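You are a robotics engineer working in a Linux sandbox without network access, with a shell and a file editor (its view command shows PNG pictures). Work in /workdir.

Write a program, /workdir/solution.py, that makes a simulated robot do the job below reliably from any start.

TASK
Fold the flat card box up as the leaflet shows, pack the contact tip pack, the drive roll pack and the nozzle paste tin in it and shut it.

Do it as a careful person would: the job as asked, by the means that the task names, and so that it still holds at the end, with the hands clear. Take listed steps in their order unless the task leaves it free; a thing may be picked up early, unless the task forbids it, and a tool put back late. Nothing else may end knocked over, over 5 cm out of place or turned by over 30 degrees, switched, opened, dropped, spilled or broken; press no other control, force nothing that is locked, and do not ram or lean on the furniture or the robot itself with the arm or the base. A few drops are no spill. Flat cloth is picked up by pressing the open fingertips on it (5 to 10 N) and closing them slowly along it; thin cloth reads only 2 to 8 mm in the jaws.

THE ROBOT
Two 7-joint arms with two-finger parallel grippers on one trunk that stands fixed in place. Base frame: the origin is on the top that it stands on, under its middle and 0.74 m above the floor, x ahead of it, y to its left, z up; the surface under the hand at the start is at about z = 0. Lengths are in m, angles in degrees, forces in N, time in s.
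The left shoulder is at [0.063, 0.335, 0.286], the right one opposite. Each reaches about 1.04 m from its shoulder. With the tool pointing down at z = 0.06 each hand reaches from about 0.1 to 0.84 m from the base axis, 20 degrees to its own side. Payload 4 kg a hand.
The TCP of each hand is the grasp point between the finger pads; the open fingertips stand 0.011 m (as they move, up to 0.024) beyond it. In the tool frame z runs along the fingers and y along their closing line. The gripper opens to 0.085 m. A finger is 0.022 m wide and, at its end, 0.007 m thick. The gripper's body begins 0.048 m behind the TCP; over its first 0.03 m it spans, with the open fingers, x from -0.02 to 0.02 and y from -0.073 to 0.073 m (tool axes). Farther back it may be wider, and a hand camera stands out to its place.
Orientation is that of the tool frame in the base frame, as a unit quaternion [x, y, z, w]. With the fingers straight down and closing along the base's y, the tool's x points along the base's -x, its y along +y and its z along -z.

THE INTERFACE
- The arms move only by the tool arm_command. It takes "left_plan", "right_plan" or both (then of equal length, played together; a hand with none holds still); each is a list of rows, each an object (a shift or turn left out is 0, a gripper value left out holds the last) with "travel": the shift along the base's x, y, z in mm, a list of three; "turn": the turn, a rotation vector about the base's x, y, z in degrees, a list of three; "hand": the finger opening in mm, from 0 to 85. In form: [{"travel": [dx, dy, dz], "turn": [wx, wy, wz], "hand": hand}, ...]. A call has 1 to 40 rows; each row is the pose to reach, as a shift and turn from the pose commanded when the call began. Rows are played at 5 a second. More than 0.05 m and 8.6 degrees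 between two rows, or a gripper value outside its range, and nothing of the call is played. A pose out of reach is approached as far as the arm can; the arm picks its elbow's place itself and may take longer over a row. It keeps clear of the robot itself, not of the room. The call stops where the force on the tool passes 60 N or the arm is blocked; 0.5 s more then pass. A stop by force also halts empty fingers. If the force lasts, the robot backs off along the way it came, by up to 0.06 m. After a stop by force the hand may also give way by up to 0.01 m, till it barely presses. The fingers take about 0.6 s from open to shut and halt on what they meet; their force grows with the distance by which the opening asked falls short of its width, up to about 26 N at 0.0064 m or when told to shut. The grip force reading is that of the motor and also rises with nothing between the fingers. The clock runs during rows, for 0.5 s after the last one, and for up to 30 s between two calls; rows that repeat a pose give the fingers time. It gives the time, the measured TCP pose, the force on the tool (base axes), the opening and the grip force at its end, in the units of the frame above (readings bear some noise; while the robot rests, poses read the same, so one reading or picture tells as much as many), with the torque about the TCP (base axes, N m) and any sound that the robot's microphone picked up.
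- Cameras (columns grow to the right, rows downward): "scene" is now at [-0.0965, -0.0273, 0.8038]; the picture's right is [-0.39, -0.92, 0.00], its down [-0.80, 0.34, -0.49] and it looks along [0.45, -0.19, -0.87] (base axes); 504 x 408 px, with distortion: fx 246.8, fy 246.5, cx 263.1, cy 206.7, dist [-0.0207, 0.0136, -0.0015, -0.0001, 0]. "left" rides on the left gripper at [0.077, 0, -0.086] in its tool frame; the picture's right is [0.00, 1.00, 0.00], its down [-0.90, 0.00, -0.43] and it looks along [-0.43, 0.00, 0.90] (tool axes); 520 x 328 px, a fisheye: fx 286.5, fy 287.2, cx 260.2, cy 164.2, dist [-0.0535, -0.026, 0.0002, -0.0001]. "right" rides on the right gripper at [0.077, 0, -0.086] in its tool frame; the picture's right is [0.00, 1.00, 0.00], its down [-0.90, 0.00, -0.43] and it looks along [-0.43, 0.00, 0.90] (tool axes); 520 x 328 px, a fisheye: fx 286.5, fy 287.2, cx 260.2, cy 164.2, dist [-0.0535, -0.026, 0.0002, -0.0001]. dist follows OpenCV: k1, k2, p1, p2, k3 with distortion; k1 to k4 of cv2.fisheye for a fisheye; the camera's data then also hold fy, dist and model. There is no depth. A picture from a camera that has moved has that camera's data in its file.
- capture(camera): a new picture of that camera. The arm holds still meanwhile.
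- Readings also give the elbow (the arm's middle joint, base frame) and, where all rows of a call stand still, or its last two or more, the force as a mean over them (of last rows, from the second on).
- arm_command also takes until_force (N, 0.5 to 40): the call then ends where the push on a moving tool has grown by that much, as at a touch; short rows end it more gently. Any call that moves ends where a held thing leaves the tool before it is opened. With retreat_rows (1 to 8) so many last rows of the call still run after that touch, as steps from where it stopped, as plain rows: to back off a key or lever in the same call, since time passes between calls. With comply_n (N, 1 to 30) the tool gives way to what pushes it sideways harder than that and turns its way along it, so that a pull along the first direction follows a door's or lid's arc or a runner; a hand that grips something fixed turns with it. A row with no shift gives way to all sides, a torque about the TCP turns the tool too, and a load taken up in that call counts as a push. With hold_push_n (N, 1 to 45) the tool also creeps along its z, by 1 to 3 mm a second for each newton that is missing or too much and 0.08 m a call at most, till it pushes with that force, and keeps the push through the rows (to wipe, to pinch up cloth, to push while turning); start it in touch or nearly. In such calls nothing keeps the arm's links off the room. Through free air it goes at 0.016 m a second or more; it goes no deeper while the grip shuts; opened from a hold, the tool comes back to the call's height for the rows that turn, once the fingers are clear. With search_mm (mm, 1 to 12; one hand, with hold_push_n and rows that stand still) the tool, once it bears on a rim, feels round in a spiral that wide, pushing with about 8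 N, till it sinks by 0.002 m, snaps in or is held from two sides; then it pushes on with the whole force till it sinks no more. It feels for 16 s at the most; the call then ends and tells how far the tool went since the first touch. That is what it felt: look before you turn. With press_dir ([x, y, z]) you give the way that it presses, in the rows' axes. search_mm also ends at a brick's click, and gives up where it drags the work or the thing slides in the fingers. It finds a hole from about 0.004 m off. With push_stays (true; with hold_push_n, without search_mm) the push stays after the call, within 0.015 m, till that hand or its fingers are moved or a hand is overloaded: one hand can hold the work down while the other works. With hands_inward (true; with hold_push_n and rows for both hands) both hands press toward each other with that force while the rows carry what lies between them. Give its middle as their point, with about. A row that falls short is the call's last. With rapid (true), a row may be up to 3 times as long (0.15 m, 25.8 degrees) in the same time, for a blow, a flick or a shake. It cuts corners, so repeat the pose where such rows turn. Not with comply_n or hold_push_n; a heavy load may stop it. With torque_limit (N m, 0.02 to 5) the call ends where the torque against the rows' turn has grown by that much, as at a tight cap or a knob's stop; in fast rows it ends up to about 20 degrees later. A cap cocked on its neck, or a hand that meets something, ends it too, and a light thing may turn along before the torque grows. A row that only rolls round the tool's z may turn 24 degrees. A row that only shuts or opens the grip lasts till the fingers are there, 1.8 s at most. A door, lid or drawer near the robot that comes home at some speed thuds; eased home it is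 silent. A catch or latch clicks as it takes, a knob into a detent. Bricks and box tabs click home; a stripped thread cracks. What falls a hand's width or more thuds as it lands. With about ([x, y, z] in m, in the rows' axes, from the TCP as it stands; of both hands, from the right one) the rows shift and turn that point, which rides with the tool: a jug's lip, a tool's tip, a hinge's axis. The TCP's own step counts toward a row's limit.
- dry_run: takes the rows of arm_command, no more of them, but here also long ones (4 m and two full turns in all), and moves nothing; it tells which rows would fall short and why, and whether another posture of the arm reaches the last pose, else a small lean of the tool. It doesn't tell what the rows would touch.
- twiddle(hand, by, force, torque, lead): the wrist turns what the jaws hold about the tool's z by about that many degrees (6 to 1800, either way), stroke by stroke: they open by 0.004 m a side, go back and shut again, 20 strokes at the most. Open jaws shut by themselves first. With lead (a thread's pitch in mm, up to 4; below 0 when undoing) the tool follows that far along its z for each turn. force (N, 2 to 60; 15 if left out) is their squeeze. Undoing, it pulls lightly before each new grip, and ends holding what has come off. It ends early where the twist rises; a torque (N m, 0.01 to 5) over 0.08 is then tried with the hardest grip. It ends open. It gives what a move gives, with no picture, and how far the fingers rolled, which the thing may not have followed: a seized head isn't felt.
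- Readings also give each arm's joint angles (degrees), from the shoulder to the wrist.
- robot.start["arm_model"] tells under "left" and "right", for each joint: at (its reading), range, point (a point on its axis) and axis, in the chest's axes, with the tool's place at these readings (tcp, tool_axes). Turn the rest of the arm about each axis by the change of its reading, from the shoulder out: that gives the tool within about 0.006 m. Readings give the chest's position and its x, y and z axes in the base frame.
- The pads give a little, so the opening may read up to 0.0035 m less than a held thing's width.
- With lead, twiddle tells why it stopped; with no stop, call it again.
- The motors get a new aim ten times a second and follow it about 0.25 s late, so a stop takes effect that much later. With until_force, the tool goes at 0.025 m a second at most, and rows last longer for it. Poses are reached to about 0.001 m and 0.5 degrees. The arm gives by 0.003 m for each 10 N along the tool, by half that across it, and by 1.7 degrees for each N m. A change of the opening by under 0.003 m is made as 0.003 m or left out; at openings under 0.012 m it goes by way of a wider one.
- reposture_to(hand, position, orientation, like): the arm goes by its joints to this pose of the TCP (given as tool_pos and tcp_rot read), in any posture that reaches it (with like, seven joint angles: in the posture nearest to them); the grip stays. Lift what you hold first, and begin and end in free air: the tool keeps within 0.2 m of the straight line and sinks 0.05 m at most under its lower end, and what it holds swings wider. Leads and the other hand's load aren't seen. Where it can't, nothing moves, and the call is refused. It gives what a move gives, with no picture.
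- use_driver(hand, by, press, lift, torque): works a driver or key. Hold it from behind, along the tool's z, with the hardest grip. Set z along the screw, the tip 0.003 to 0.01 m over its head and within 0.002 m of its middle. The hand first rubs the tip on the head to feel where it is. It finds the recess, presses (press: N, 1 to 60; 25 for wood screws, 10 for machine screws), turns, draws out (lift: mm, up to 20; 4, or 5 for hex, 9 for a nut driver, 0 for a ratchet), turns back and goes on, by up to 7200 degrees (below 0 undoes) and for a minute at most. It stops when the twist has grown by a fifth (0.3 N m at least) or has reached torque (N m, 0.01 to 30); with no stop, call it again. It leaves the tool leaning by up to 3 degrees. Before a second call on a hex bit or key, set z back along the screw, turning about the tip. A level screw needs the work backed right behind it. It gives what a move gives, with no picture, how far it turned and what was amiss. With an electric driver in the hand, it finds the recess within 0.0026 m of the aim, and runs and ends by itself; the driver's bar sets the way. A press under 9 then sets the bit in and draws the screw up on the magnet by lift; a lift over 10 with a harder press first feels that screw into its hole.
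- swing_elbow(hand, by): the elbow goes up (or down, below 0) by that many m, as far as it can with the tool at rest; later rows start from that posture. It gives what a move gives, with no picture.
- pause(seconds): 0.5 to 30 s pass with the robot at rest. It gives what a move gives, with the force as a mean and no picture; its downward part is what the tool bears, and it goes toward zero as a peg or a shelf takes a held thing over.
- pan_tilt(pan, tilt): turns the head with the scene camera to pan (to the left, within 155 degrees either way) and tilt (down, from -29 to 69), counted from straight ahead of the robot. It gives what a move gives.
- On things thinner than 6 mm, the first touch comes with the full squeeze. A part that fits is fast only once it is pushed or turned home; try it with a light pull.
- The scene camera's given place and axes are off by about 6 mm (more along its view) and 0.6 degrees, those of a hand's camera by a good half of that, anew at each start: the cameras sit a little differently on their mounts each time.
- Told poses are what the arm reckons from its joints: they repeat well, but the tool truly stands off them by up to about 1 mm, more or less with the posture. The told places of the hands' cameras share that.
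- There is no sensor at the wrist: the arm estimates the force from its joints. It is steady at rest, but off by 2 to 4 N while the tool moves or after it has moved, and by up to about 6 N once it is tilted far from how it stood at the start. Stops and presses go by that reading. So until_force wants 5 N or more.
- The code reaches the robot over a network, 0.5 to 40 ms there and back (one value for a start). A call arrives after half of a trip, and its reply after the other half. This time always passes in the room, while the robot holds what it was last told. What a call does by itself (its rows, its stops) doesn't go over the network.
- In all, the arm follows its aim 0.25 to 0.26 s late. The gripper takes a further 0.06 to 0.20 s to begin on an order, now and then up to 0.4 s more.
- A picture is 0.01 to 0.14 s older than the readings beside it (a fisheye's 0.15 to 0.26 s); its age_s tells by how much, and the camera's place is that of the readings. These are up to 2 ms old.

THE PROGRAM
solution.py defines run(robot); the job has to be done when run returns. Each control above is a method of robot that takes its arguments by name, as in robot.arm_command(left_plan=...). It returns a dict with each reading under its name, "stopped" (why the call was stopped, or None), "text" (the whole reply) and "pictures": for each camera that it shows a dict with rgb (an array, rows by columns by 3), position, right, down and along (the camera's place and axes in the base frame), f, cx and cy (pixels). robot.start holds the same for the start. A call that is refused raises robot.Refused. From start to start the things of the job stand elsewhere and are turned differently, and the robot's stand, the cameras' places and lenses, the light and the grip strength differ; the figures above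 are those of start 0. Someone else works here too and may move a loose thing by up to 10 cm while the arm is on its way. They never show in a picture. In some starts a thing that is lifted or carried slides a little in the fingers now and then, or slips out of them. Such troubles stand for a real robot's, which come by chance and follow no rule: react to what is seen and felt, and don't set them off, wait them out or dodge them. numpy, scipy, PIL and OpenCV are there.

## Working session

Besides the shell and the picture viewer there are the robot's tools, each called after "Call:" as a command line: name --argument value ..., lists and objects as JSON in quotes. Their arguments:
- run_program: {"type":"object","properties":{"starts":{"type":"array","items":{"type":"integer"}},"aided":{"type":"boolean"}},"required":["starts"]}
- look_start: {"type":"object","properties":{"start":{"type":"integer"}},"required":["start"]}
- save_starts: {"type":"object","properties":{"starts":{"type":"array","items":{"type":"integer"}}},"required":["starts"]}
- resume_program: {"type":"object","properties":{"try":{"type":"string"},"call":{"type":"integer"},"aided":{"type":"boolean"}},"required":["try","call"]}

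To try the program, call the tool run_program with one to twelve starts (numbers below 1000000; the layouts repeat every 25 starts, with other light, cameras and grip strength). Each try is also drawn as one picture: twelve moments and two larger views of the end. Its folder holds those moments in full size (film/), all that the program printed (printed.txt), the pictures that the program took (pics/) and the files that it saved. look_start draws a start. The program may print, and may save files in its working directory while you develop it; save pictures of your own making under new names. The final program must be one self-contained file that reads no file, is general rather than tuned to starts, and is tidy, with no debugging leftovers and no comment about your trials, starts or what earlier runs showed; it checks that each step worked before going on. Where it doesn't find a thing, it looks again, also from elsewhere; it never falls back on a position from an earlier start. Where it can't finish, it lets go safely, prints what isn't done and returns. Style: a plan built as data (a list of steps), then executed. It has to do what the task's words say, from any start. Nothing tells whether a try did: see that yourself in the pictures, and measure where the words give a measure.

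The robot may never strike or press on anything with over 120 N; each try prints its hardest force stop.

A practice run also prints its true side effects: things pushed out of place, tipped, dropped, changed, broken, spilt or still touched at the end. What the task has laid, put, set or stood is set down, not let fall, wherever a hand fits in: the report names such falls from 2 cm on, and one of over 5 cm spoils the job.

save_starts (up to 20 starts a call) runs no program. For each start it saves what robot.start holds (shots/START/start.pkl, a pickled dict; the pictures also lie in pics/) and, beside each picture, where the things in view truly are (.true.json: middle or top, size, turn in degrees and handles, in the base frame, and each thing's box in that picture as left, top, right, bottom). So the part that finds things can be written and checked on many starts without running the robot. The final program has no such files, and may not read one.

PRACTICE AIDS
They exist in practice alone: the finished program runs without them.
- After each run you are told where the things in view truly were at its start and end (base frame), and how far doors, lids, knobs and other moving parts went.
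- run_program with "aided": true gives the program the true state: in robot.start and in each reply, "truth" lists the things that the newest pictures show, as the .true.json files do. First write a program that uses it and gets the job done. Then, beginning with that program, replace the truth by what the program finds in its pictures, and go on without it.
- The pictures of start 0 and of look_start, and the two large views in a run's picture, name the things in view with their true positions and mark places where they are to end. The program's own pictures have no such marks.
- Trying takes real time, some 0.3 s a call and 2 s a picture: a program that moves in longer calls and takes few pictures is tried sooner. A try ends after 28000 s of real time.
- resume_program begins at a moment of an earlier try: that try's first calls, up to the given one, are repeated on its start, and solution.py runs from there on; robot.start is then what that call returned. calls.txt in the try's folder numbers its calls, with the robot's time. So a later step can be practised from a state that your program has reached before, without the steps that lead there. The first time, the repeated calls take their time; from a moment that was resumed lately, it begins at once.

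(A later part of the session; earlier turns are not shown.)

Call:
run_program --starts '[1000,2026,3052,4078,5104,6130,7156,8182,9208,10234,11260,12286]' --aided false

```text
start 1000: the program ran to its end; ended at 1088 s after 709 calls; force stops 0; side effects: none; picture: runs/095_start1000/film.png
truly, at the start (base frame, m): flat card box middle [0.186, -0.211, 0.002], turned 45.0 degrees; contact tip pack middle [0.438, -0.366, 0.009], turned -162.0 degrees; flat card box inside top [0.184, -0.21, 0.003], turned 45.0 degrees; drive roll pack middle [0.445, -0.519, 0.009], turned 74.0 degrees; nozzle paste tin middle [0.328, -0.471, 0.01], turned 32.0 degrees; leaflet middle [0.347, -0.036, 0.133], turned -48.0 degrees; flat card box inner wall middle [0.3, -0.327, 0.002], turned to -0.0 degrees (shut 90.0, open 0.0); flat card box wall top middle [0.279, -0.306, 0.002], turned to -0.0 degrees (shut 90.0, open 0.0); flat card box right side middle [0.266, -0.132, 0.002], turned to -0.0 degrees (shut 90.0, open 0.0); flat card box right front ear middle [0.338, -0.205, 0.002], turned to -0.0 degrees (shut 90.0, open 0.0); flat card box front wall middle [0.258, -0.285, 0.002], turned to -0.0 degrees (shut 90.0, open 0.0); flat card box right back ear middle [0.194, -0.059, 0.002], turned to 0.0 degrees (shut 90.0, open 0.0); flat card box left front ear middle [0.178, -0.364, 0.002], turned to -0.0 degrees (shut 90.0, open 0.0); flat card box right lid wing middle [0.114, 0.006, 0.002], turned to 0.0 degrees (shut 90.0, open 0.0); flat card box back wall middle [0.113, -0.138, 0.002], turned to -0.0 degrees (shut 90.0, open 0.0)
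truly, at the end (base frame, m): flat card box middle [0.338, -0.377, 0.002], turned 152.0 degrees; flat card box lid middle [0.335, -0.383, 0.054], turned to 92.7 degrees (shut 90.0, open 0.0); flat card box left lid wing middle [0.409, -0.418, 0.034], turned to 92.0 degrees (shut 90.0, open 0.0); flat card box left side middle [0.415, -0.417, 0.028], turned to 90.1 degrees (shut 90.0, open 0.0); flat card box back wall middle [0.302, -0.446, 0.028], turned to 87.7 degrees (shut 90.0, open 0.0); flat card box wall top middle [0.372, -0.312, 0.055], turned to 80.2 degrees (shut 90.0, open 0.0); flat card box lid flap middle [0.369, -0.319, 0.031], turned to 87.1 degrees (shut 90.0, open 0.0); flat card box inner wall middle [0.371, -0.315, 0.03], turned to 99.0 degrees (shut 90.0, open 0.0); flat card box front wall middle [0.374, -0.309, 0.028], turned to 89.6 degrees (shut 90.0, open 0.0); flat card box right side middle [0.262, -0.337, 0.028], turned to 89.8 degrees (shut 90.0, open 0.0); leaflet middle [0.347, -0.036, 0.133], turned -48.0 degrees
truly, parts that move: flat card box inner wall turns from 90 (shut) to 0 (open) degrees: -0 at the start, -0 to 110.2 on the way, 99 at the end; flat card box wall top turns from 90 (shut) to 0 (open) degrees: -0 at the start, -0.1 to 96.2 on the way, 80.2 at the end; flat card box right side turns from 90 (shut) to 0 (open) degrees: -0 at the start, -0 to 158.8 on the way, 89.8 at the end; flat card box right front ear turns from 90 (shut) to 0 (open) degrees: -0 at the start, -71.3 to 172.1 on the way, 89.6 at the end; flat card box front wall turns from 90 (shut) to 0 (open) degrees: -0 at the start, -0.1 to 91.1 on the way, 89.6 at the end; flat card box right back ear turns from 90 (shut) to 0 (open) degrees: 0 at the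 start, -71.3 to 172.1 on the way, 90 at the end; flat card box left front ear turns from 90 (shut) to 0 (open) degrees: -0 at the start, -72.4 to 172.1 on the way, 89.6 at the end; flat card box right lid wing turns from 90 (shut) to 0 (open) degrees: 0 at the start, 0 to 172 on the way, 101.8 at the end
Done: raise the right side
Setback: the drive roll pack is not where it was
Done: set the drive roll pack aside
Done: set the contact tip pack aside
Done: set the nozzle paste tin aside
Done: raise the left side
Done: fold the right front ear in
Done: fold the left front ear in
Done: fold the left back ear in
Done: fold the right back ear in
Done: roll the front wall over the ears and lock it
Done: bend the lid's flap up as a handle
Done: fold the back wall up and lay the lid back
Done: fold the lid's flap
Done: fold the lid's left wing
Done: fold the lid's right wing
Done: pack the contact tip pack
Done: pack the drive roll pack
Done: pack the nozzle paste tin
Done: shut the lid and tuck it in

start 2026: the program ran to its end; ended at 969 s after 625 calls; force stops 0; side effects: none; picture: runs/095_start2026/film.png
truly, at the start (base frame, m): flat card box middle [0.166, 0.147, 0.002], turned 174.0 degrees; contact tip pack middle [0.255, 0.374, 0.009], turned -73.0 degrees; flat card box inside top [0.166, 0.146, 0.003], turned 174.0 degrees; drive roll pack middle [0.205, 0.482, 0.009], turned -174.0 degrees; nozzle paste tin middle [0.211, 0.615, 0.01], turned 180.0 degrees; flat card box left back ear middle [0.268, 0.034, 0.002], turned to 0.0 degrees (shut 90.0, open 0.0); flat card box left side middle [0.278, 0.136, 0.002], turned to -0.0 degrees (shut 90.0, open 0.0); flat card box left lid wing middle [0.247, -0.066, 0.002], turned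 to 0.0 degrees (shut 90.0, open 0.0); flat card box left front ear middle [0.288, 0.238, 0.002], turned to -0.0 degrees (shut 90.0, open 0.0); flat card box back wall middle [0.155, 0.045, 0.002], turned to -0.0 degrees (shut 90.0, open 0.0); flat card box lid middle [0.145, -0.053, 0.002], turned to 0.0 degrees (shut 90.0, open 0.0); flat card box front wall middle [0.176, 0.25, 0.002], turned to -0.0 degrees (shut 90.0, open 0.0); flat card box wall top middle [0.179, 0.28, 0.002], turned to -0.0 degrees (shut 90.0, open 0.0); flat card box lid flap middle [0.136, -0.146, 0.002], turned to 0.0 degrees (shut 90.0, open 0.0); flat card box inner wall middle [0.182, 0.309, 0.002], turned to -0.0 degrees (shut 90.0, open 0.0); flat card box right back ear middle [0.043, 0.057, 0.002], turned to 0.0 degrees (shut 90.0, open 0.0)
truly, at the end (base frame, m): flat card box middle [0.232, 0.007, 0.002], turned -179.0 degrees; contact tip pack middle [0.255, 0.374, 0.009], turned -73.0 degrees; flat card box inside top [0.232, 0.005, 0.003], turned -179.0 degrees; drive roll pack middle [0.205, 0.482, 0.009], turned -174.0 degrees; nozzle paste tin middle [0.211, 0.615, 0.01], turned 180.0 degrees; flat card box wall top middle [0.231, 0.08, 0.055], turned to 80.4 degrees (shut 90.0, open 0.0); flat card box inner wall middle [0.231, 0.077, 0.03], turned to 98.7 degrees (shut 90.0, open 0.0); flat card box front wall middle [0.231, 0.084, 0.028], turned to 89.6 degrees (shut 90.0, open 0.0); flat card box left side middle [0.319, 0.009, 0.028], turned to 90.7 degrees (shut 90.0, open 0.0); flat card box left back ear middle [0.291, -0.064, 0.028], turned to 92.2 degrees (shut 90.0, open 0.0); flat card box right side middle [0.146, 0.005, 0.028], turned to 91.0 degrees (shut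 90.0, open 0.0); flat card box right back ear middle [0.177, -0.067, 0.028], turned to 91.5 degrees (shut 90.0, open 0.0); flat card box back wall middle [0.234, -0.096, 0.005], turned to 6.7 degrees (shut 90.0, open 0.0); flat card box left lid wing middle [0.317, -0.186, 0.049], turned to 92.2 degrees (shut 90.0, open 0.0); flat card box lid middle [0.236, -0.191, 0.029], turned to 10.6 degrees (shut 90.0, open 0.0); flat card box right lid wing middle [0.155, -0.189, 0.049], turned to 93.1 degrees (shut 90.0, open 0.0)
truly, parts that move: flat card box left back ear turns from 90 (shut) to 0 (open) degrees: 0 at the start, -71.1 to 172.1 on the way, 92.2 at the end; flat card box left side turns from 90 (shut) to 0 (open) degrees: -0 at the start, -0 to 158.7 on the way, 90.7 at the end; flat card box left lid wing turns from 90 (shut) to 0 (open) degrees: 0 at the start, 0 to 157.5 on the way, 92.2 at the end; flat card box left front ear turns from 90 (shut) to 0 (open) degrees: -0 at the start, -71.1 to 172.1 on the way, 89.6 at the end; flat card box back wall turns from 90 (shut) to 0 (open) degrees: -0 at the start, -0.4 to 90.5 on the way, 6.7 at the end; flat card box lid turns from 90 (shut) to 0 (open) degrees: 0 at the start, -0.3 to 11.2 on the way, 10.6 at the end; flat card box front wall turns from 90 (shut) to 0 (open) degrees: -0 at the start, -0.1 to 90.5 on the way, 89.6 at the end; flat card box wall top turns from 90 (shut) to 0 (open) degrees: -0 at the start, -0.1 to 97 on the way, 80.4 at the end
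Done: raise the right side
Done: raise the left side
Done: fold the right front ear in
Done: fold the left front ear in
Done: fold the right back ear in
Done: fold the left back ear in
Done: roll the front wall over the ears and lock it
Done: bend the lid's flap up as a handle
Done: fold the back wall up and lay the lid back
Done: fold the lid's flap
Done: fold the lid's left wing
Done: fold the lid's right wing
Setback: the contact tip pack is not where it was
Once more: pack the contact tip pack
Setback: the contact tip pack is not where it was
Once more: pack the contact tip pack
Setback: the contact tip pack is not where it was
Once more: pack the contact tip pack
Setback: the contact tip pack is not where it was
Once more: pack the contact tip pack
Setback: the contact tip pack is not where it was
Once more: pack the contact tip pack
Setback: the contact tip pack is not where it was
Once more: pack the contact tip pack
Setback: the contact tip pack is not where it was
Once more: pack the contact tip pack
Setback: the contact tip pack is not where it was
Once more: pack the contact tip pack
Setback: the contact tip pack is not where it was
Not done: pack the contact tip pack
Not done: pack the drive roll pack
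Not done: pack the nozzle paste tin
Not done: shut the lid and tuck it in

start 3052: the program ran to its end; ended at 1058 s after 690 calls; force stops 0; side effects: none; picture: runs/095_start3052/film.png
truly, at the start (base frame, m): flat card box middle [0.279, -0.358, 0.002], turned 55.0 degrees; contact tip pack middle [0.396, -0.56, 0.009], turned -160.0 degrees; flat card box inside top [0.277, -0.357, 0.003], turned 55.0 degrees; drive roll pack middle [0.522, -0.445, 0.009], turned 44.0 degrees; nozzle paste tin middle [0.575, -0.619, 0.01], turned 76.0 degrees; leaflet middle [0.506, -0.158, 0.133], turned -36.0 degrees; flat card box inner wall middle [0.411, -0.452, 0.002], turned to -0.0 degrees (shut 90.0, open 0.0); flat card box left front ear middle [0.297, -0.509, 0.002], turned to -0.0 degrees (shut 90.0, open 0.0); flat card box wall top middle [0.387, -0.435, 0.002], turned to -0.0 degrees (shut 90.0, open 0.0); flat card box front wall middle [0.363, -0.418, 0.002], turned to -0.0 degrees (shut 90.0, open 0.0); flat card box right side middle [0.344, -0.266, 0.002], turned to -0.0 degrees (shut 90.0, open 0.0); flat card box right back ear middle [0.261, -0.206, 0.002], turned to 0.0 degrees (shut 90.0, open 0.0); flat card box right front ear middle [0.428, -0.325, 0.002], turned to -0.0 degrees (shut 90.0, open 0.0); flat card box left side middle [0.213, -0.45, 0.002], turned to -0.0 degrees (shut 90.0, open 0.0); flat card box right lid wing middle [0.171, -0.156, 0.002], turned to 0.0 degrees (shut 90.0, open 0.0)
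truly, at the end (base frame, m): flat card box middle [0.356, -0.354, 0.002], turned 162.0 degrees; leaflet middle [0.506, -0.158, 0.133], turned -36.0 degrees; flat card box wall top middle [0.378, -0.284, 0.055], turned to 84.6 degrees (shut 90.0, open 0.0)
truly, parts that move: flat card box inner wall turns from 90 (shut) to 0 (open) degrees: -0 at the start, -0 to 109.1 on the way, 94.5 at the end; flat card box left front ear turns from 90 (shut) to 0 (open) degrees: -0 at the start, -72.7 to 172 on the way, 89.6 at the end; flat card box wall top turns from 90 (shut) to 0 (open) degrees: -0 at the start, -0 to 98.5 on the way, 84.6 at the end; flat card box front wall turns from 90 (shut) to 0 (open) degrees: -0 at the start, -0.1 to 91 on the way, 89.5 at the end; flat card box right side turns from 90 (shut) to 0 (open) degrees: -0 at the start, -0 to 160.2 on the way, 91.3 at the end; flat card box right back ear turns from 90 (shut) to 0 (open) degrees: 0 at the start, -75.9 to 172 on the way, 90.5 at the end; flat card box right front ear turns from 90 (shut) to 0 (open) degrees: -0 at the start, -75.9 to 172 on the way, 89.6 at the end; flat card box left side turns from 90 (shut) to 0 (open) degrees: -0 at the start, -0 to 159.2 on the way, 89.7 at the end
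Done: raise the right side
Done: raise the left side
Done: fold the left front ear in
Done: fold the right back ear in
Done: fold the left back ear in
Done: fold the right front ear in
Done: roll the front wall over the ears and lock it
Done: bend the lid's flap up as a handle
Done: fold the back wall up and lay the lid back
Done: fold the lid's flap
Done: fold the lid's left wing
Done: fold the lid's right wing
Done: pack the contact tip pack
Done: pack the drive roll pack
Done: pack the nozzle paste tin
Done: shut the lid and tuck it in

start 4078: the program ran to its end; ended at 1156 s after 739 calls; force stops 0; side effects: none; picture: runs/095_start4078/film.png
truly, at the start (base frame, m): flat card box middle [0.212, -0.255, 0.002], turned 54.0 degrees; contact tip pack middle [0.249, -0.542, 0.009], turned 168.0 degrees; flat card box inside top [0.211, -0.254, 0.003], turned 54.0 degrees; drive roll pack middle [0.441, -0.374, 0.009], turned 118.0 degrees; nozzle paste tin middle [0.384, -0.522, 0.01], turned 131.0 degrees; leaflet middle [0.496, -0.1, 0.133], turned -51.0 degrees; flat card box right side middle [0.278, -0.163, 0.002], turned to -0.0 degrees (shut 90.0, open 0.0); flat card box right front ear middle [0.361, -0.223, 0.002], turned to -0.0 degrees (shut 90.0, open 0.0); flat card box right back ear middle [0.195, -0.103, 0.002], turned to 0.0 degrees (shut 90.0, open 0.0); flat card box right lid wing middle [0.106, -0.052, 0.002], turned to 0.0 degrees (shut 90.0, open 0.0); flat card box front wall middle [0.296, -0.315, 0.002], turned to -0.0 degrees (shut 90.0, open 0.0); flat card box back wall middle [0.128, -0.194, 0.002], turned to -0.0 degrees (shut 90.0, open 0.0); flat card box wall top middle [0.32, -0.333, 0.002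], turned to -0.0 degrees (shut 90.0, open 0.0); flat card box inner wall middle [0.344, -0.35, 0.002], turned to -0.0 degrees (shut 90.0, open 0.0); flat card box lid middle [0.049, -0.137, 0.002], turned to 0.0 degrees (shut 90.0, open 0.0); flat card box left front ear middle [0.229, -0.406, 0.002], turned to -0.0 degrees (shut 90.0, open 0.0)
truly, at the end (base frame, m): leaflet middle [0.496, -0.1, 0.133], turned -51.0 degrees; flat card box back wall middle [0.239, -0.213, 0.028], turned to 87.7 degrees (shut 90.0, open 0.0); flat card box lid middle [0.176, -0.181, 0.054], turned to 92.6 degrees (shut 90.0, open 0.0); flat card box left side middle [0.209, -0.101, 0.028], turned to 90.0 degrees (shut 90.0, open 0.0); flat card box right side middle [0.131, -0.255, 0.028], turned to 90.5 degrees (shut 90.0, open 0.0); flat card box wall top middle [0.104, -0.145, 0.055], turned to 81.7 degrees (shut 90.0, open 0.0); flat card box lid flap middle [0.112, -0.149, 0.032], turned to 87.2 degrees (shut 90.0, open 0.0); flat card box inner wall middle [0.108, -0.147, 0.029], turned to 97.5 degrees (shut 90.0, open 0.0); flat card box front wall middle [0.101, -0.144, 0.028], turned to 89.5 degrees (shut 90.0, open 0.0)
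truly, parts that move: flat card box right side turns from 90 (shut) to 0 (open) degrees: -0 at the start, -0 to 159.1 on the way, 90.5 at the end; flat card box right front ear turns from 90 (shut) to 0 (open) degrees: -0 at the start, -72.2 to 172 on the way, 89.6 at the end; flat card box right back ear turns from 90 (shut) to 0 (open) degrees: 0 at the start, -72.2 to 172 on the way, 90.3 at the end; flat card box right lid wing turns from 90 (shut) to 0 (open) degrees: 0 at the start, 0 to 160.3 on the way, 93.8 at the end; flat card box front wall turns from 90 (shut) to 0 (open) degrees: -0 at the start, -0.2 to 90.6 on the way, 89.5 at the end; flat card box back wall turns from 90 (shut) to 0 (open) degrees: -0 at the start, -0.3 to 90.5 on the way, 87.7 at the end; flat card box wall top turns from 90 (shut) to 0 (open) degrees: -0 at the start, -0 to 98.3 on the way, 81.7 at the end; flat card box inner wall turns from 90 (shut) to 0 (open) degrees: -0 at the start, -0 to 108.3 on the way, 97.5 at the end
Done: raise the right side
Done: raise the left side
Done: fold the right back ear in
Done: fold the left back ear in
Done: fold the left front ear in
Done: fold the right front ear in
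Done: roll the front wall over the ears and lock it
Done: bend the lid's flap up as a handle
Done: fold the back wall up and lay the lid back
Done: fold the lid's left wing
Done: fold the lid's right wing
Done: fold the lid's flap
Setback: the contact tip pack is not where it was
Once more: pack the contact tip pack
Done: pack the contact tip pack
Done: pack the drive roll pack
Done: pack the nozzle paste tin
Done: shut the lid and tuck it in

start 5104: the program ran to its end; ended at 1031 s after 661 calls; force stops 0; side effects: none; picture: runs/095_start5104/film.png
truly, at the start (base frame, m): flat card box middle [0.312, -0.304, 0.002], turned 65.0 degrees; contact tip pack middle [0.554, -0.432, 0.009], turned -88.0 degrees; flat card box inside top [0.31, -0.303, 0.003], turned 65.0 degrees; drive roll pack middle [0.451, -0.591, 0.009], turned 137.0 degrees; nozzle paste tin middle [0.393, -0.641, 0.01], turned 107.0 degrees; leaflet middle [0.486, -0.093, 0.133], turned -48.0 degrees; flat card box left front ear middle [0.357, -0.449, 0.002], turned to -0.0 degrees (shut 90.0, open 0.0); flat card box inner wall middle [0.459, -0.372, 0.002], turned to -0.0 degrees (shut 90.0, open 0.0); flat card box right side middle [0.359, -0.201, 0.002], turned to -0.0 degrees (shut 90.0, open 0.0); flat card box right back ear middle [0.266, -0.158, 0.002], turned to 0.0 degrees (shut 90.0, open 0.0); flat card box wall top middle [0.432, -0.359, 0.002], turned to -0.0 degrees (shut 90.0, open 0.0); flat card box front wall middle [0.405, -0.347, 0.002], turned to -0.0 degrees (shut 90.0, open 0.0); flat card box right front ear middle [0.452, -0.244, 0.002], turned to -0.0 degrees (shut 90.0, open 0.0); flat card box left side middle [0.264, -0.406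, 0.002], turned to -0.0 degrees (shut 90.0, open 0.0); flat card box right lid wing middle [0.169, -0.125, 0.002], turned to 0.0 degrees (shut 90.0, open 0.0); flat card box back wall middle [0.218, -0.26, 0.002], turned to -0.0 degrees (shut 90.0, open 0.0)
truly, at the end (base frame, m): flat card box middle [0.339, -0.374, 0.002], turned 155.0 degrees; flat card box lid middle [0.336, -0.38, 0.055], turned to 92.3 degrees (shut 90.0, open 0.0); flat card box left lid wing middle [0.41, -0.412, 0.034], turned to 93.1 degrees (shut 90.0, open 0.0); flat card box left side middle [0.417, -0.411, 0.028], turned to 89.9 degrees (shut 90.0, open 0.0); flat card box back wall middle [0.306, -0.444, 0.028], turned to 87.7 degrees (shut 90.0, open 0.0); flat card box wall top middle [0.37, -0.307, 0.055], turned to 80.8 degrees (shut 90.0, open 0.0); flat card box lid flap middle [0.367, -0.315, 0.033], turned to 87.5 degrees (shut 90.0, open 0.0); flat card box inner wall middle [0.369, -0.311, 0.029], turned to 98.3 degrees (shut 90.0, open 0.0); flat card box front wall middle [0.372, -0.304, 0.028], turned to 89.5 degrees (shut 90.0, open 0.0); flat card box right side middle [0.261, -0.337, 0.028], turned to 91.2 degrees (shut 90.0, open 0.0); leaflet middle [0.486, -0.093, 0.133], turned -48.0 degrees
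truly, parts that move: flat card box left front ear turns from 90 (shut) to 0 (open) degrees: -0 at the start, -72.8 to 172 on the way, 89.6 at the end; flat card box inner wall turns from 90 (shut) to 0 (open) degrees: -0 at the start, -0 to 108.8 on the way, 98.3 at the end; flat card box right side turns from 90 (shut) to 0 (open) degrees: -0 at the start, -0 to 159.9 on the way, 91.2 at the end; flat card box right back ear turns from 90 (shut) to 0 (open) degrees: 0 at the start, -74.9 to 172 on the way, 90.7 at the end; flat card box wall top turns from 90 (shut) to 0 (open) degrees: -0 at the start, -0 to 90.9 on the way, 80.8 at the end; flat card box front wall turns from 90 (shut) to 0 (open) degrees: -0 at the start, -0 to 90.8 on the way, 89.5 at the end; flat card box right front ear turns from 90 (shut) to 0 (open) degrees: -0 at the start, -75 to 172 on the way, 89.6 at the end; flat card box left side turns from 90 (shut) to 0 (open) degrees: -0 at the start, -0 to 159.2 on the way, 89.9 at the end
Done: raise the left side
Done: raise the right side
Done: fold the left front ear in
Done: fold the right back ear in
Done: fold the right front ear in
Done: fold the left back ear in
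Done: roll the front wall over the ears and lock it
Done: bend the lid's flap up as a handle
Done: fold the back wall up and lay the lid back
Done: fold the lid's left wing
Done: fold the lid's flap
Done: fold the lid's right wing
Done: pack the contact tip pack
Done: pack the drive roll pack
Done: pack the nozzle paste tin
Done: shut the lid and tuck it in

start 6130: the program ran to its end; ended at 1067 s after 669 calls; force stops 0; side effects: none; picture: runs/095_start6130/film.png
truly, at the start (base frame, m): flat card box middle [0.274, -0.418, 0.002], turned 53.0 degrees; contact tip pack middle [0.557, -0.499, 0.009], turned -125.0 degrees; flat card box inside top [0.273, -0.417, 0.003], turned 53.0 degrees; drive roll pack middle [0.468, -0.67, 0.009], turned 155.0 degrees; nozzle paste tin middle [0.389, -0.617, 0.01], turned 118.0 degrees; leaflet middle [0.468, -0.148, 0.133], turned -54.0 degrees; flat card box inner wall middle [0.404, -0.516, 0.002], turned to -0.0 degrees (shut 90.0, open 0.0); flat card box wall top middle [0.38, -0.498, 0.002], turned to -0.0 degrees (shut 90.0, open 0.0); flat card box front wall middle [0.357, -0.48, 0.002], turned to -0.0 degrees (shut 90.0, open 0.0); flat card box right front ear middle [0.424, -0.39, 0.002], turned to -0.0 degrees (shut 90.0, open 0.0); flat card box left front ear middle [0.287, -0.57, 0.002], turned to -0.0 degrees (shut 90.0, open 0.0); flat card box right side middle [0.343, -0.328, 0.002], turned to -0.0 degrees (shut 90.0, open 0.0); flat card box left side middle [0.206, -0.508, 0.002], turned to -0.0 degrees (shut 90.0, open 0.0); flat card box right back ear middle [0.261, -0.266, 0.002], turned to 0.0 degrees (shut 90.0, open 0.0); flat card box right lid wing middle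 [0.174, -0.212, 0.002], turned to 0.0 degrees (shut 90.0, open 0.0); flat card box back wall middle [0.192, -0.355, 0.002], turned to -0.0 degrees (shut 90.0, open 0.0)
truly, at the end (base frame, m): leaflet middle [0.468, -0.148, 0.133], turned -54.0 degrees; flat card box wall top middle [0.196, -0.188, 0.055], turned to 80.7 degrees (shut 90.0, open 0.0); flat card box left side middle [0.308, -0.201, 0.028], turned to 90.4 degrees (shut 90.0, open 0.0); flat card box front wall middle [0.194, -0.186, 0.028], turned to 89.5 degrees (shut 90.0, open 0.0); flat card box inner wall middle [0.198, -0.192, 0.029], turned to 98.5 degrees (shut 90.0, open 0.0); flat card box lid flap middle [0.2, -0.195, 0.032], turned to 87.4 degrees (shut 90.0, open 0.0); flat card box lid middle [0.241, -0.255, 0.054], turned to 92.3 degrees (shut 90.0, open 0.0)
truly, parts that move: flat card box inner wall turns from 90 (shut) to 0 (open) degrees: -0 at the start, -0 to 109.3 on the way, 98.5 at the end; flat card box wall top turns from 90 (shut) to 0 (open) degrees: -0 at the start, -0 to 92.2 on the way, 80.7 at the end; flat card box front wall turns from 90 (shut) to 0 (open) degrees: -0 at the start, -0.1 to 90.5 on the way, 89.5 at the end; flat card box right front ear turns from 90 (shut) to 0 (open) degrees: -0 at the start, -74.5 to 172 on the way, 89.6 at the end; flat card box left front ear turns from 90 (shut) to 0 (open) degrees: -0 at the start, -74.1 to 172 on the way, 89.6 at the end; flat card box right side turns from 90 (shut) to 0 (open) degrees: -0 at the start, -0 to 159.8 on the way, 90.7 at the end; flat card box left side turns from 90 (shut) to 0 (open) degrees: -0 at the start, -0 to 159.7 on the way, 90.4 at the end; flat card box right back ear turns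 from 90 (shut) to 0 (open) degrees: 0 at the start, -74.4 to 172 on the way, 89.9 at the end
Done: raise the right side
Done: raise the left side
Done: fold the right front ear in
Done: fold the left front ear in
Done: fold the left back ear in
Done: fold the right back ear in
Done: roll the front wall over the ears and lock it
Done: bend the lid's flap up as a handle
Done: fold the back wall up and lay the lid back
Done: fold the lid's left wing
Done: fold the lid's flap
Done: fold the lid's right wing
Done: pack the contact tip pack
Done: pack the drive roll pack
Done: pack the nozzle paste tin
Done: shut the lid and tuck it in

start 7156: the program ran to its end; ended at 1190 s after 848 calls; force stops 0; side effects: none; picture: runs/095_start7156/film.png
truly, at the start (base frame, m): flat card box middle [0.294, -0.431, 0.002], turned 17.0 degrees; contact tip pack middle [0.444, -0.634, 0.009], turned -123.0 degrees; flat card box inside top [0.294, -0.43, 0.003], turned 17.0 degrees; drive roll pack middle [0.516, -0.5, 0.009], turned -87.0 degrees; nozzle paste tin middle [0.558, -0.682, 0.01], turned -128.0 degrees; leaflet middle [0.455, -0.09, 0.133], turned -63.0 degrees; flat card box front wall middle [0.325, -0.53, 0.002], turned to -0.0 degrees (shut 90.0, open 0.0); flat card box wall top middle [0.333, -0.559, 0.002], turned to -0.0 degrees (shut 90.0, open 0.0); flat card box inner wall middle [0.342, -0.587, 0.002], turned to -0.0 degrees (shut 90.0, open 0.0); flat card box right front ear middle [0.432, -0.496, 0.002], turned to -0.0 degrees (shut 90.0, open 0.0); flat card box left front ear middle [0.216, -0.563, 0.002], turned to -0.0 degrees (shut 90.0, open 0.0); flat card box right side middle [0.402, -0.398, 0.002], turned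 to -0.0 degrees (shut 90.0, open 0.0); flat card box left side middle [0.186, -0.465, 0.002], turned to -0.0 degrees (shut 90.0, open 0.0); flat card box right lid wing middle [0.332, -0.206, 0.002], turned to 0.0 degrees (shut 90.0, open 0.0); flat card box back wall middle [0.264, -0.333, 0.002], turned to -0.0 degrees (shut 90.0, open 0.0); flat card box right back ear middle [0.372, -0.3, 0.002], turned to 0.0 degrees (shut 90.0, open 0.0)
truly, at the end (base frame, m): flat card box middle [0.236, -0.189, 0.002], turned -155.0 degrees; contact tip pack middle [0.447, -0.584, 0.009], turned -155.0 degrees; flat card box inside top [0.237, -0.191, 0.003], turned -155.0 degrees; drive roll pack middle [0.506, -0.58, 0.009], turned -83.0 degrees; nozzle paste tin middle [0.558, -0.682, 0.01], turned -128.0 degrees; leaflet middle [0.455, -0.09, 0.133], turned -63.0 degrees; flat card box left side middle [0.315, -0.153, 0.028], turned to 90.7 degrees (shut 90.0, open 0.0); flat card box wall top middle [0.206, -0.123, 0.055], turned to 81.4 degrees (shut 90.0, open 0.0); flat card box front wall middle [0.204, -0.12, 0.028], turned to 89.5 degrees (shut 90.0, open 0.0); flat card box right lid wing middle [0.244, -0.401, 0.048], turned to 92.8 degrees (shut 90.0, open 0.0); flat card box lid flap middle [0.348, -0.433, 0.07], turned to 70.1 degrees (shut 90.0, open 0.0); flat card box left back ear middle [0.318, -0.232, 0.028], turned to 91.5 degrees (shut 90.0, open 0.0)
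truly, parts that move: flat card box front wall turns from 90 (shut) to 0 (open) degrees: -0 at the start, -0.1 to 90.9 on the way, 89.5 at the end; flat card box wall top turns from 90 (shut) to 0 (open) degrees: -0 at the start, -0 to 98.6 on the way, 81.4 at the end; flat card box inner wall turns from 90 (shut) to 0 (open) degrees: -0 at the start, -0 to 109.1 on the way, 97.7 at the end; flat card box right front ear turns from 90 (shut) to 0 (open) degrees: -0 at the start, -70.6 to 172 on the way, 89.6 at the end; flat card box left front ear turns from 90 (shut) to 0 (open) degrees: -0 at the start, -70.9 to 172 on the way, 89.6 at the end; flat card box right side turns from 90 (shut) to 0 (open) degrees: -0 at the start, -0 to 158.6 on the way, 91.2 at the end; flat card box left side turns from 90 (shut) to 0 (open) degrees: -0 at the start, -0 to 158.7 on the way, 90.7 at the end; flat card box right lid wing turns from 90 (shut) to 0 (open) degrees: 0 at the start, 0 to 158.4 on the way, 92.8 at the end
Done: raise the right side
Done: raise the left side
Done: fold the right front ear in
Done: fold the right back ear in
Done: fold the left back ear in
Done: fold the left front ear in
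Done: roll the front wall over the ears and lock it
Done: bend the lid's flap up as a handle
Done: fold the back wall up and lay the lid back
Done: fold the lid's left wing
Done: fold the lid's flap
Done: fold the lid's right wing
Setback: the arm stopped (right hand): the held thing left the tool; the commanded pose is now the measured one
Once more: pack the contact tip pack
Setback: the hands cannot get into place to pack the contact tip pack
Once more: pack the contact tip pack
Setback: the hands cannot get into place to pack the contact tip pack
Once more: pack the contact tip pack
Setback: the hands cannot get into place to pack the contact tip pack
Once more: pack the contact tip pack
Setback: the hands cannot get into place to pack the contact tip pack
Once more: pack the contact tip pack
Setback: the hands cannot get into place to pack the contact tip pack
Once more: pack the contact tip pack
Setback: the hands cannot get into place to pack the contact tip pack
Once more: pack the contact tip pack
Setback: the hands cannot get into place to pack the contact tip pack
Once more: pack the contact tip pack
Setback: the hands cannot get into place to pack the contact tip pack
Not done: pack the contact tip pack
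Not done: pack the drive roll pack
Not done: pack the nozzle paste tin
Not done: shut the lid and tuck it in

start 8182: the program ran to its end; ended at 1047 s after 651 calls; force stops 0; side effects: none; picture: runs/095_start8182/film.png
truly, at the start (base frame, m): flat card box middle [0.283, -0.417, 0.002], turned 28.0 degrees; contact tip pack middle [0.497, -0.547, 0.009], turned -136.0 degrees; flat card box inside top [0.282, -0.416, 0.003], turned 28.0 degrees; drive roll pack middle [0.608, -0.633, 0.009], turned 99.0 degrees; nozzle paste tin middle [0.424, -0.653, 0.01], turned -11.0 degrees; flat card box right front ear middle [0.431, -0.455, 0.002], turned to -0.0 degrees (shut 90.0, open 0.0); flat card box wall top middle [0.345, -0.535, 0.002], turned to -0.0 degrees (shut 90.0, open 0.0); flat card box inner wall middle [0.359, -0.561, 0.002], turned to -0.0 degrees (shut 90.0, open 0.0); flat card box front wall middle [0.331, -0.509, 0.002], turned to -0.0 degrees (shut 90.0, open 0.0); flat card box right side middle [0.382, -0.364, 0.002], turned to -0.0 degrees (shut 90.0, open 0.0); leaflet middle [0.538, -0.102, 0.133], turned -32.0 degrees; flat card box left front ear middle [0.231, -0.561, 0.002], turned to -0.0 degrees (shut 90.0, open 0.0); flat card box right back ear middle [0.334, -0.274, 0.002], turned to 0.0 degrees (shut 90.0, open 0.0); flat card box right lid wing middle [0.276, -0.189, 0.002], turned to 0.0 degrees (shut 90.0, open 0.0); flat card box left side middle [0.183, -0.471, 0.002], turned to -0.0 degrees (shut 90.0, open 0.0); flat card box back wall middle [0.234, -0.326, 0.002], turned to -0.0 degrees (shut 90.0, open 0.0)
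truly, at the end (base frame, m): flat card box wall top middle [0.51, -0.344, 0.055], turned to 80.2 degrees (shut 90.0, open 0.0); leaflet middle [0.538, -0.102, 0.133], turned -32.0 degrees; flat card box left lid wing middle [0.412, -0.399, 0.033], turned to 91.4 degrees (shut 90.0, open 0.0); flat card box left side middle [0.414, -0.405, 0.028], turned to 90.9 degrees (shut 90.0, open 0.0); flat card box lid middle [0.433, -0.32, 0.053], turned to 93.4 degrees (shut 90.0, open 0.0); flat card box inner wall middle [0.506, -0.343, 0.03], turned to 98.9 degrees (shut 90.0, open 0.0); flat card box lid flap middle [0.502, -0.341, 0.03], turned to 86.5 degrees (shut 90.0, open 0.0); flat card box front wall middle [0.513, -0.345, 0.028], turned to 89.6 degrees (shut 90.0, open 0.0); flat card box back wall middle [0.365, -0.3, 0.028], turned to 87.7 degrees (shut 90.0, open 0.0); flat card box right lid wing middle [0.459, -0.244, 0.033], turned to 92.8 degrees (shut 90.0, open 0.0); flat card box right side middle [0.465, -0.24, 0.028], turned to 90.6 degrees (shut 90.0, open 0.0)
truly, parts that move: flat card box right front ear turns from 90 (shut) to 0 (open) degrees: -0 at the start, -72.1 to 172 on the way, 89.6 at the end; flat card box wall top turns from 90 (shut) to 0 (open) degrees: -0 at the start, -0 to 91.8 on the way, 80.2 at the end; flat card box inner wall turns from 90 (shut) to 0 (open) degrees: -0 at the start, -0 to 108.9 on the way, 98.9 at the end; flat card box front wall turns from 90 (shut) to 0 (open) degrees: -0 at the start, -0.1 to 91.1 on the way, 89.6 at the end; flat card box right side turns from 90 (shut) to 0 (open) degrees: -0 at the start, -0 to 159 on the way, 90.6 at the end; flat card box left front ear turns from 90 (shut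) to 0 (open) degrees: -0 at the start, -73.8 to 172 on the way, 89.6 at the end; flat card box right back ear turns from 90 (shut) to 0 (open) degrees: 0 at the start, -72.1 to 172 on the way, 90.6 at the end; flat card box right lid wing turns from 90 (shut) to 0 (open) degrees: 0 at the start, 0 to 158.7 on the way, 92.8 at the end
Done: raise the right side
Done: raise the left side
Done: fold the right back ear in
Done: fold the left back ear in
Done: fold the left front ear in
Done: fold the right front ear in
Done: roll the front wall over the ears and lock it
Done: bend the lid's flap up as a handle
Done: fold the back wall up and lay the lid back
Done: fold the lid's flap
Done: fold the lid's right wing
Done: fold the lid's left wing
Done: pack the contact tip pack
Done: pack the drive roll pack
Done: pack the nozzle paste tin
Done: shut the lid and tuck it in

start 9208: the program ran to its end; ended at 1094 s after 683 calls; force stops 0; side effects: none; picture: runs/095_start9208/film.png
truly, at the start (base frame, m): flat card box middle [0.285, -0.347, 0.002], turned 68.0 degrees; contact tip pack middle [0.452, -0.555, 0.009], turned 114.0 degrees; flat card box inside top [0.284, -0.347, 0.003], turned 68.0 degrees; drive roll pack middle [0.418, -0.672, 0.009], turned -45.0 degrees; nozzle paste tin middle [0.558, -0.475, 0.01], turned -59.0 degrees; leaflet middle [0.501, -0.138, 0.133], turned -47.0 degrees; flat card box left front ear middle [0.337, -0.491, 0.002], turned to -0.0 degrees (shut 90.0, open 0.0); flat card box inner wall middle [0.436, -0.409, 0.002], turned to -0.0 degrees (shut 90.0, open 0.0); flat card box wall top middle [0.409, -0.398, 0.002], turned to -0.0 degrees (shut 90.0, open 0.0); flat card box front wall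 middle [0.381, -0.387, 0.002], turned to -0.0 degrees (shut 90.0, open 0.0); flat card box left side middle [0.242, -0.452, 0.002], turned to -0.0 degrees (shut 90.0, open 0.0); flat card box right front ear middle [0.423, -0.282, 0.002], turned to -0.0 degrees (shut 90.0, open 0.0); flat card box right side middle [0.329, -0.243, 0.002], turned to -0.0 degrees (shut 90.0, open 0.0); flat card box left back ear middle [0.148, -0.412, 0.002], turned to 0.0 degrees (shut 90.0, open 0.0); flat card box back wall middle [0.19, -0.308, 0.002], turned to -0.0 degrees (shut 90.0, open 0.0)
truly, at the end (base frame, m): flat card box middle [0.339, -0.403, 0.002], turned 148.0 degrees; flat card box back wall middle [0.298, -0.469, 0.028], turned to 87.7 degrees (shut 90.0, open 0.0); flat card box lid middle [0.336, -0.409, 0.055], turned to 92.1 degrees (shut 90.0, open 0.0); flat card box left side middle [0.413, -0.449, 0.028], turned to 89.8 degrees (shut 90.0, open 0.0); flat card box wall top middle [0.378, -0.341, 0.055], turned to 80.3 degrees (shut 90.0, open 0.0); flat card box right side middle [0.266, -0.358, 0.028], turned to 91.0 degrees (shut 90.0, open 0.0); flat card box lid flap middle [0.374, -0.348, 0.033], turned to 87.7 degrees (shut 90.0, open 0.0); flat card box inner wall middle [0.376, -0.344, 0.03], turned to 98.8 degrees (shut 90.0, open 0.0); flat card box front wall middle [0.38, -0.338, 0.028], turned to 89.6 degrees (shut 90.0, open 0.0); leaflet middle [0.501, -0.138, 0.133], turned -47.0 degrees
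truly, parts that move: flat card box left front ear turns from 90 (shut) to 0 (open) degrees: -0 at the start, -71.8 to 172.1 on the way, 89.6 at the end; flat card box inner wall turns from 90 (shut) to 0 (open) degrees: -0 at the start, -0 to 109.2 on the way, 98.8 at the end; flat card box wall top turns from 90 (shut) to 0 (open) degrees: -0 at the start, -0 to 91.5 on the way, 80.3 at the end; flat card box front wall turns from 90 (shut) to 0 (open) degrees: -0 at the start, -0 to 90.7 on the way, 89.6 at the end; flat card box left side turns from 90 (shut) to 0 (open) degrees: -0 at the start, -0 to 158.9 on the way, 89.8 at the end; flat card box right front ear turns from 90 (shut) to 0 (open) degrees: -0 at the start, -75.2 to 172.1 on the way, 89.6 at the end; flat card box right side turns from 90 (shut) to 0 (open) degrees: -0 at the start, -0 to 160 on the way, 91 at the end; flat card box left back ear turns from 90 (shut) to 0 (open) degrees: 0 at the start, -71.7 to 172.1 on the way, 90.2 at the end
Done: raise the left side
Done: raise the right side
Done: fold the right back ear in
Done: fold the left front ear in
Done: fold the left back ear in
Done: fold the right front ear in
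Done: roll the front wall over the ears and lock it
Done: bend the lid's flap up as a handle
Done: fold the back wall up and lay the lid back
Done: fold the lid's flap
Done: fold the lid's left wing
Done: fold the lid's right wing
Done: pack the contact tip pack
Done: pack the drive roll pack
Done: pack the nozzle paste tin
Done: shut the lid and tuck it in

start 10234: the program ran to its end; ended at 497 s after 347 calls; force stops 0; side effects: none; picture: runs/095_start10234/film.png
truly, at the start (base frame, m): flat card box middle [0.184, -0.057, 0.002], turned -174.0 degrees; contact tip pack middle [0.215, 0.224, 0.009], turned -176.0 degrees; flat card box inside top [0.184, -0.059, 0.003], turned -174.0 degrees; drive roll pack middle [0.036, 0.155, 0.009], turned 165.0 degrees; nozzle paste tin middle [0.269, 0.147, 0.01], turned -27.0 degrees; flat card box left side middle [0.297, -0.045, 0.002], turned to -0.0 degrees (shut 90.0, open 0.0); flat card box left front ear middle [0.285, 0.057, 0.002], turned to -0.0 degrees (shut 90.0, open 0.0); flat card box left back ear middle [0.308, -0.147, 0.002], turned to 0.0 degrees (shut 90.0, open 0.0); flat card box front wall middle [0.173, 0.045, 0.002], turned to -0.0 degrees (shut 90.0, open 0.0); flat card box back wall middle [0.195, -0.16, 0.002], turned to -0.0 degrees (shut 90.0, open 0.0); flat card box left lid wing middle [0.308, -0.249, 0.002], turned to 0.0 degrees (shut 90.0, open 0.0); flat card box wall top middle [0.17, 0.075, 0.002], turned to -0.0 degrees (shut 90.0, open 0.0); flat card box inner wall middle [0.167, 0.104, 0.002], turned to -0.0 degrees (shut 90.0, open 0.0); flat card box lid middle [0.206, -0.257, 0.002], turned to 0.0 degrees (shut 90.0, open 0.0)
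truly, at the end (base frame, m): flat card box middle [0.255, -0.3, 0.002], turned 92.0 degrees; contact tip pack middle [0.215, 0.224, 0.009], turned -176.0 degrees; flat card box inside top [0.253, -0.3, 0.003], turned 92.0 degrees; drive roll pack middle [0.036, 0.155, 0.009], turned 165.0 degrees; nozzle paste tin middle [0.269, 0.147, 0.01], turned -27.0 degrees; flat card box left front ear middle [0.33, -0.353, 0.027], turned to 91.9 degrees (shut 90.0, open 0.0); flat card box right front ear middle [0.325, -0.238, 0.029], turned to 91.9 degrees (shut 90.0, open 0.0); flat card box wall top middle [0.388, -0.294, 0.001], turned to -0.0 degrees (shut 90.0, open 0.0); flat card box inner wall middle [0.418, -0.293, 0.001], turned to -0.0 degrees (shut 90.0, open 0.0); flat card box front wall middle [0.358, -0.295, 0.001], turned to -0.0 degrees (shut 90.0, open 0.0); flat card box left side middle [0.259, -0.385, 0.028], turned to 91.3 degrees (shut 90.0, open 0.0); flat card box right side middle [0.251, -0.212, 0.028], turned to 87.2 degrees (shut 90.0, open 0.0); flat card box left back ear middle [0.186, -0.359, 0.028], turned to 92.7 degrees (shut 90.0, open 0.0); flat card box right back ear middle [0.153, -0.23, 0.029], turned to 28.0 degrees (shut 90.0, open 0.0); flat card box back wall middle [0.152, -0.304, 0.002], turned to -0.2 degrees (shut 90.0, open 0.0); flat card box lid middle [0.054, -0.308, 0.002], turned to 0.1 degrees (shut 90.0, open 0.0)
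truly, parts that move: flat card box left side turns from 90 (shut) to 0 (open) degrees: -0 at the start, -0 to 159.3 on the way, 91.3 at the end; flat card box left front ear turns from 90 (shut) to 0 (open) degrees: -0 at the start, -72.9 to 172 on the way, 91.9 at the end; flat card box left back ear turns from 90 (shut) to 0 (open) degrees: 0 at the start, -72.8 to 172 on the way, 92.7 at the end; flat card box front wall turns from 90 (shut) to 0 (open) degrees: -0 at the start, -0 to 0.2 on the way, -0 at the end; flat card box back wall turns from 90 (shut) to 0 (open) degrees: -0 at the start, -0.2 to 0.3 on the way, -0.2 at the end; flat card box left lid wing turns from 90 (shut) to 0 (open) degrees: 0 at the start, 0 to 0.2 on the way, 0.2 at the end; flat card box wall top turns from 90 (shut) to 0 (open) degrees: -0 at the start, -0 to -0 on the way, -0 at the end; flat card box inner wall turns from 90 (shut) to 0 (open) degrees: -0 at the start, -0 to -0 on the way, -0 at the end
Done: raise the right side
Done: raise the left side
Done: fold the left back ear in
Done: fold the left front ear in
Done: fold the right front ear in
Setback: a pose was out of reach
Setback: a pose was out of reach
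Setback: a pose was out of reach
Setback: a pose was out of reach
Setback: a pose was out of reach
Setback: a pose was out of reach
Setback: a pose was out of reach
Setback: a pose was out of reach
Setback: a pose was out of reach
Setback: a pose was out of reach
Not done: fold the right back ear in
Not done: roll the front wall over the ears and lock it
Not done: bend the lid's flap up as a handle
Not done: fold the back wall up and lay the lid back
Not done: fold the lid's right wing
Not done: fold the lid's left wing
Not done: fold the lid's flap
Not done: pack the contact tip pack
Not done: pack the drive roll pack
Not done: pack the nozzle paste tin
Not done: shut the lid and tuck it in

start 11260: the program ran to its end; ended at 1058 s after 670 calls; force stops 0; side effects: none; picture: runs/095_start11260/film.png
truly, at the start (base frame, m): flat card box middle [0.27, -0.39, 0.002], turned 70.0 degrees; contact tip pack middle [0.36, -0.639, 0.009], turned 122.0 degrees; flat card box inside top [0.269, -0.389, 0.003], turned 70.0 degrees; drive roll pack middle [0.469, -0.545, 0.009], turned -60.0 degrees; nozzle paste tin middle [0.459, -0.68, 0.01], turned -27.0 degrees; leaflet middle [0.546, -0.211, 0.133], turned -66.0 degrees; flat card box right side middle [0.309, -0.283, 0.002], turned to -0.0 degrees (shut 90.0, open 0.0); flat card box left front ear middle [0.328, -0.531, 0.002], turned to -0.0 degrees (shut 90.0, open 0.0); flat card box right back ear middle [0.212, -0.249, 0.002], turned to 0.0 degrees (shut 90.0, open 0.0); flat card box left side middle [0.232, -0.496, 0.002], turned to -0.0 degrees (shut 90.0, open 0.0); flat card box right front ear middle [0.405, -0.318, 0.002], turned to -0.0 degrees (shut 90.0, open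 0.0); flat card box left back ear middle [0.135, -0.461, 0.002], turned to 0.0 degrees (shut 90.0, open 0.0); flat card box right lid wing middle [0.113, -0.224, 0.002], turned to 0.0 degrees (shut 90.0, open 0.0)
truly, at the end (base frame, m): flat card box wall top middle [0.211, -0.114, 0.055], turned to 80.1 degrees (shut 90.0, open 0.0); flat card box front wall middle [0.211, -0.11, 0.028], turned to 89.6 degrees (shut 90.0, open 0.0); flat card box inner wall middle [0.212, -0.117, 0.03], turned to 99.0 degrees (shut 90.0, open 0.0); flat card box lid flap middle [0.212, -0.122, 0.031], turned to 87.0 degrees (shut 90.0, open 0.0); flat card box lid middle [0.221, -0.193, 0.054], turned to 92.8 degrees (shut 90.0, open 0.0); flat card box right lid wing middle [0.14, -0.2, 0.034], turned to 92.8 degrees (shut 90.0, open 0.0); flat card box right side middle [0.135, -0.197, 0.028], turned to 90.8 degrees (shut 90.0, open 0.0); flat card box left side middle [0.306, -0.176, 0.028], turned to 90.3 degrees (shut 90.0, open 0.0); flat card box back wall middle [0.23, -0.264, 0.028], turned to 87.7 degrees (shut 90.0, open 0.0)
truly, parts that move: flat card box right side turns from 90 (shut) to 0 (open) degrees: -0 at the start, -0 to 158 on the way, 90.8 at the end; flat card box left front ear turns from 90 (shut) to 0 (open) degrees: -0 at the start, -72 to 172 on the way, 89.6 at the end; flat card box right back ear turns from 90 (shut) to 0 (open) degrees: 0 at the start, -68.7 to 172 on the way, 90.8 at the end; flat card box left side turns from 90 (shut) to 0 (open) degrees: -0 at the start, -0 to 159 on the way, 90.3 at the end; flat card box right front ear turns from 90 (shut) to 0 (open) degrees: -0 at the start, -68.7 to 172 on the way, 89.6 at the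 end; flat card box left back ear turns from 90 (shut) to 0 (open) degrees: 0 at the start, -71.9 to 172 on the way, 90.6 at the end; flat card box right lid wing turns from 90 (shut) to 0 (open) degrees: 0 at the start, 0 to 158.4 on the way, 92.8 at the end; flat card box left lid wing turns from 90 (shut) to 0 (open) degrees: 0 at the start, 0 to 160.5 on the way, 93.9 at the end
Done: raise the right side
Done: raise the left side
Done: fold the right back ear in
Done: fold the left front ear in
Done: fold the left back ear in
Done: fold the right front ear in
Done: roll the front wall over the ears and lock it
Done: bend the lid's flap up as a handle
Done: fold the back wall up and lay the lid back
Done: fold the lid's left wing
Done: fold the lid's flap
Done: fold the lid's right wing
Done: pack the contact tip pack
Done: pack the drive roll pack
Done: pack the nozzle paste tin
Done: shut the lid and tuck it in

start 12286: the program ran to its end; ended at 1058 s after 658 calls; force stops 0; side effects: none; picture: runs/095_start12286/film.png
truly, at the start (base frame, m): flat card box middle [0.273, -0.413, 0.002], turned 19.0 degrees; contact tip pack middle [0.491, -0.542, 0.009], turned -123.0 degrees; flat card box inside top [0.272, -0.411, 0.003], turned 19.0 degrees; drive roll pack middle [0.427, -0.637, 0.009], turned -52.0 degrees; nozzle paste tin middle [0.578, -0.592, 0.01], turned -117.0 degrees; leaflet middle [0.52, -0.192, 0.133], turned -45.0 degrees; flat card box right lid wing middle [0.304, -0.186, 0.002], turned to 0.0 degrees (shut 90.0, open 0.0); flat card box right front ear middle [0.413, -0.474, 0.002], turned to -0.0 degrees (shut 90.0, open 0.0); flat card box lid flap middle [0.178, -0.134, 0.002], turned to 0.0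 degrees (shut 90.0, open 0.0); flat card box inner wall middle [0.325, -0.567, 0.002], turned to -0.0 degrees (shut 90.0, open 0.0); flat card box wall top middle [0.316, -0.539, 0.002], turned to -0.0 degrees (shut 90.0, open 0.0); flat card box front wall middle [0.306, -0.511, 0.002], turned to -0.0 degrees (shut 90.0, open 0.0); flat card box right side middle [0.38, -0.377, 0.002], turned to -0.0 degrees (shut 90.0, open 0.0); flat card box lid middle [0.208, -0.222, 0.002], turned to 0.0 degrees (shut 90.0, open 0.0); flat card box right back ear middle [0.347, -0.28, 0.002], turned to 0.0 degrees (shut 90.0, open 0.0); flat card box left front ear middle [0.199, -0.546, 0.002], turned to -0.0 degrees (shut 90.0, open 0.0)
truly, at the end (base frame, m): flat card box inside top [0.342, -0.342, 0.003], turned 45.0 degrees; leaflet middle [0.52, -0.192, 0.133], turned -45.0 degrees; flat card box left side middle [0.282, -0.404, 0.028], turned to 91.2 degrees (shut 90.0, open 0.0)
truly, parts that move: flat card box right lid wing turns from 90 (shut) to 0 (open) degrees: 0 at the start, 0 to 158.5 on the way, 93.6 at the end; flat card box right front ear turns from 90 (shut) to 0 (open) degrees: -0 at the start, -75.8 to 172 on the way, 89.6 at the end; flat card box lid flap turns from 90 (shut) to 0 (open) degrees: 0 at the start, -21.1 to 118.4 on the way, 85.7 at the end; flat card box inner wall turns from 90 (shut) to 0 (open) degrees: -0 at the start, -0 to 109.3 on the way, 97.9 at the end; flat card box wall top turns from 90 (shut) to 0 (open) degrees: -0 at the start, -0 to 98.6 on the way, 81.2 at the end; flat card box front wall turns from 90 (shut) to 0 (open) degrees: -0 at the start, -0.1 to 90.6 on the way, 89.5 at the end; flat card box right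 side turns from 90 (shut) to 0 (open) degrees: -0 at the start, -0 to 160.2 on the way, 90.2 at the end; flat card box lid turns from 90 (shut) to 0 (open) degrees: 0 at the start, -0.3 to 94.1 on the way, 94.1 at the end
Done: raise the right side
Done: raise the left side
Done: fold the right front ear in
Done: fold the left back ear in
Done: fold the left front ear in
Done: fold the right back ear in
Done: roll the front wall over the ears and lock it
Done: bend the lid's flap up as a handle
Done: fold the back wall up and lay the lid back
Done: fold the lid's left wing
Done: fold the lid's flap
Done: fold the lid's right wing
Done: pack the contact tip pack
Setback: the arm stopped (right hand): the held thing left the tool; the commanded pose is now the measured one
Once more: pack the drive roll pack
Setback: the fingers did not close on the drive roll pack
Once more: pack the drive roll pack
Done: pack the drive roll pack
Done: pack the nozzle paste tin
Done: shut the lid and tuck it in
```

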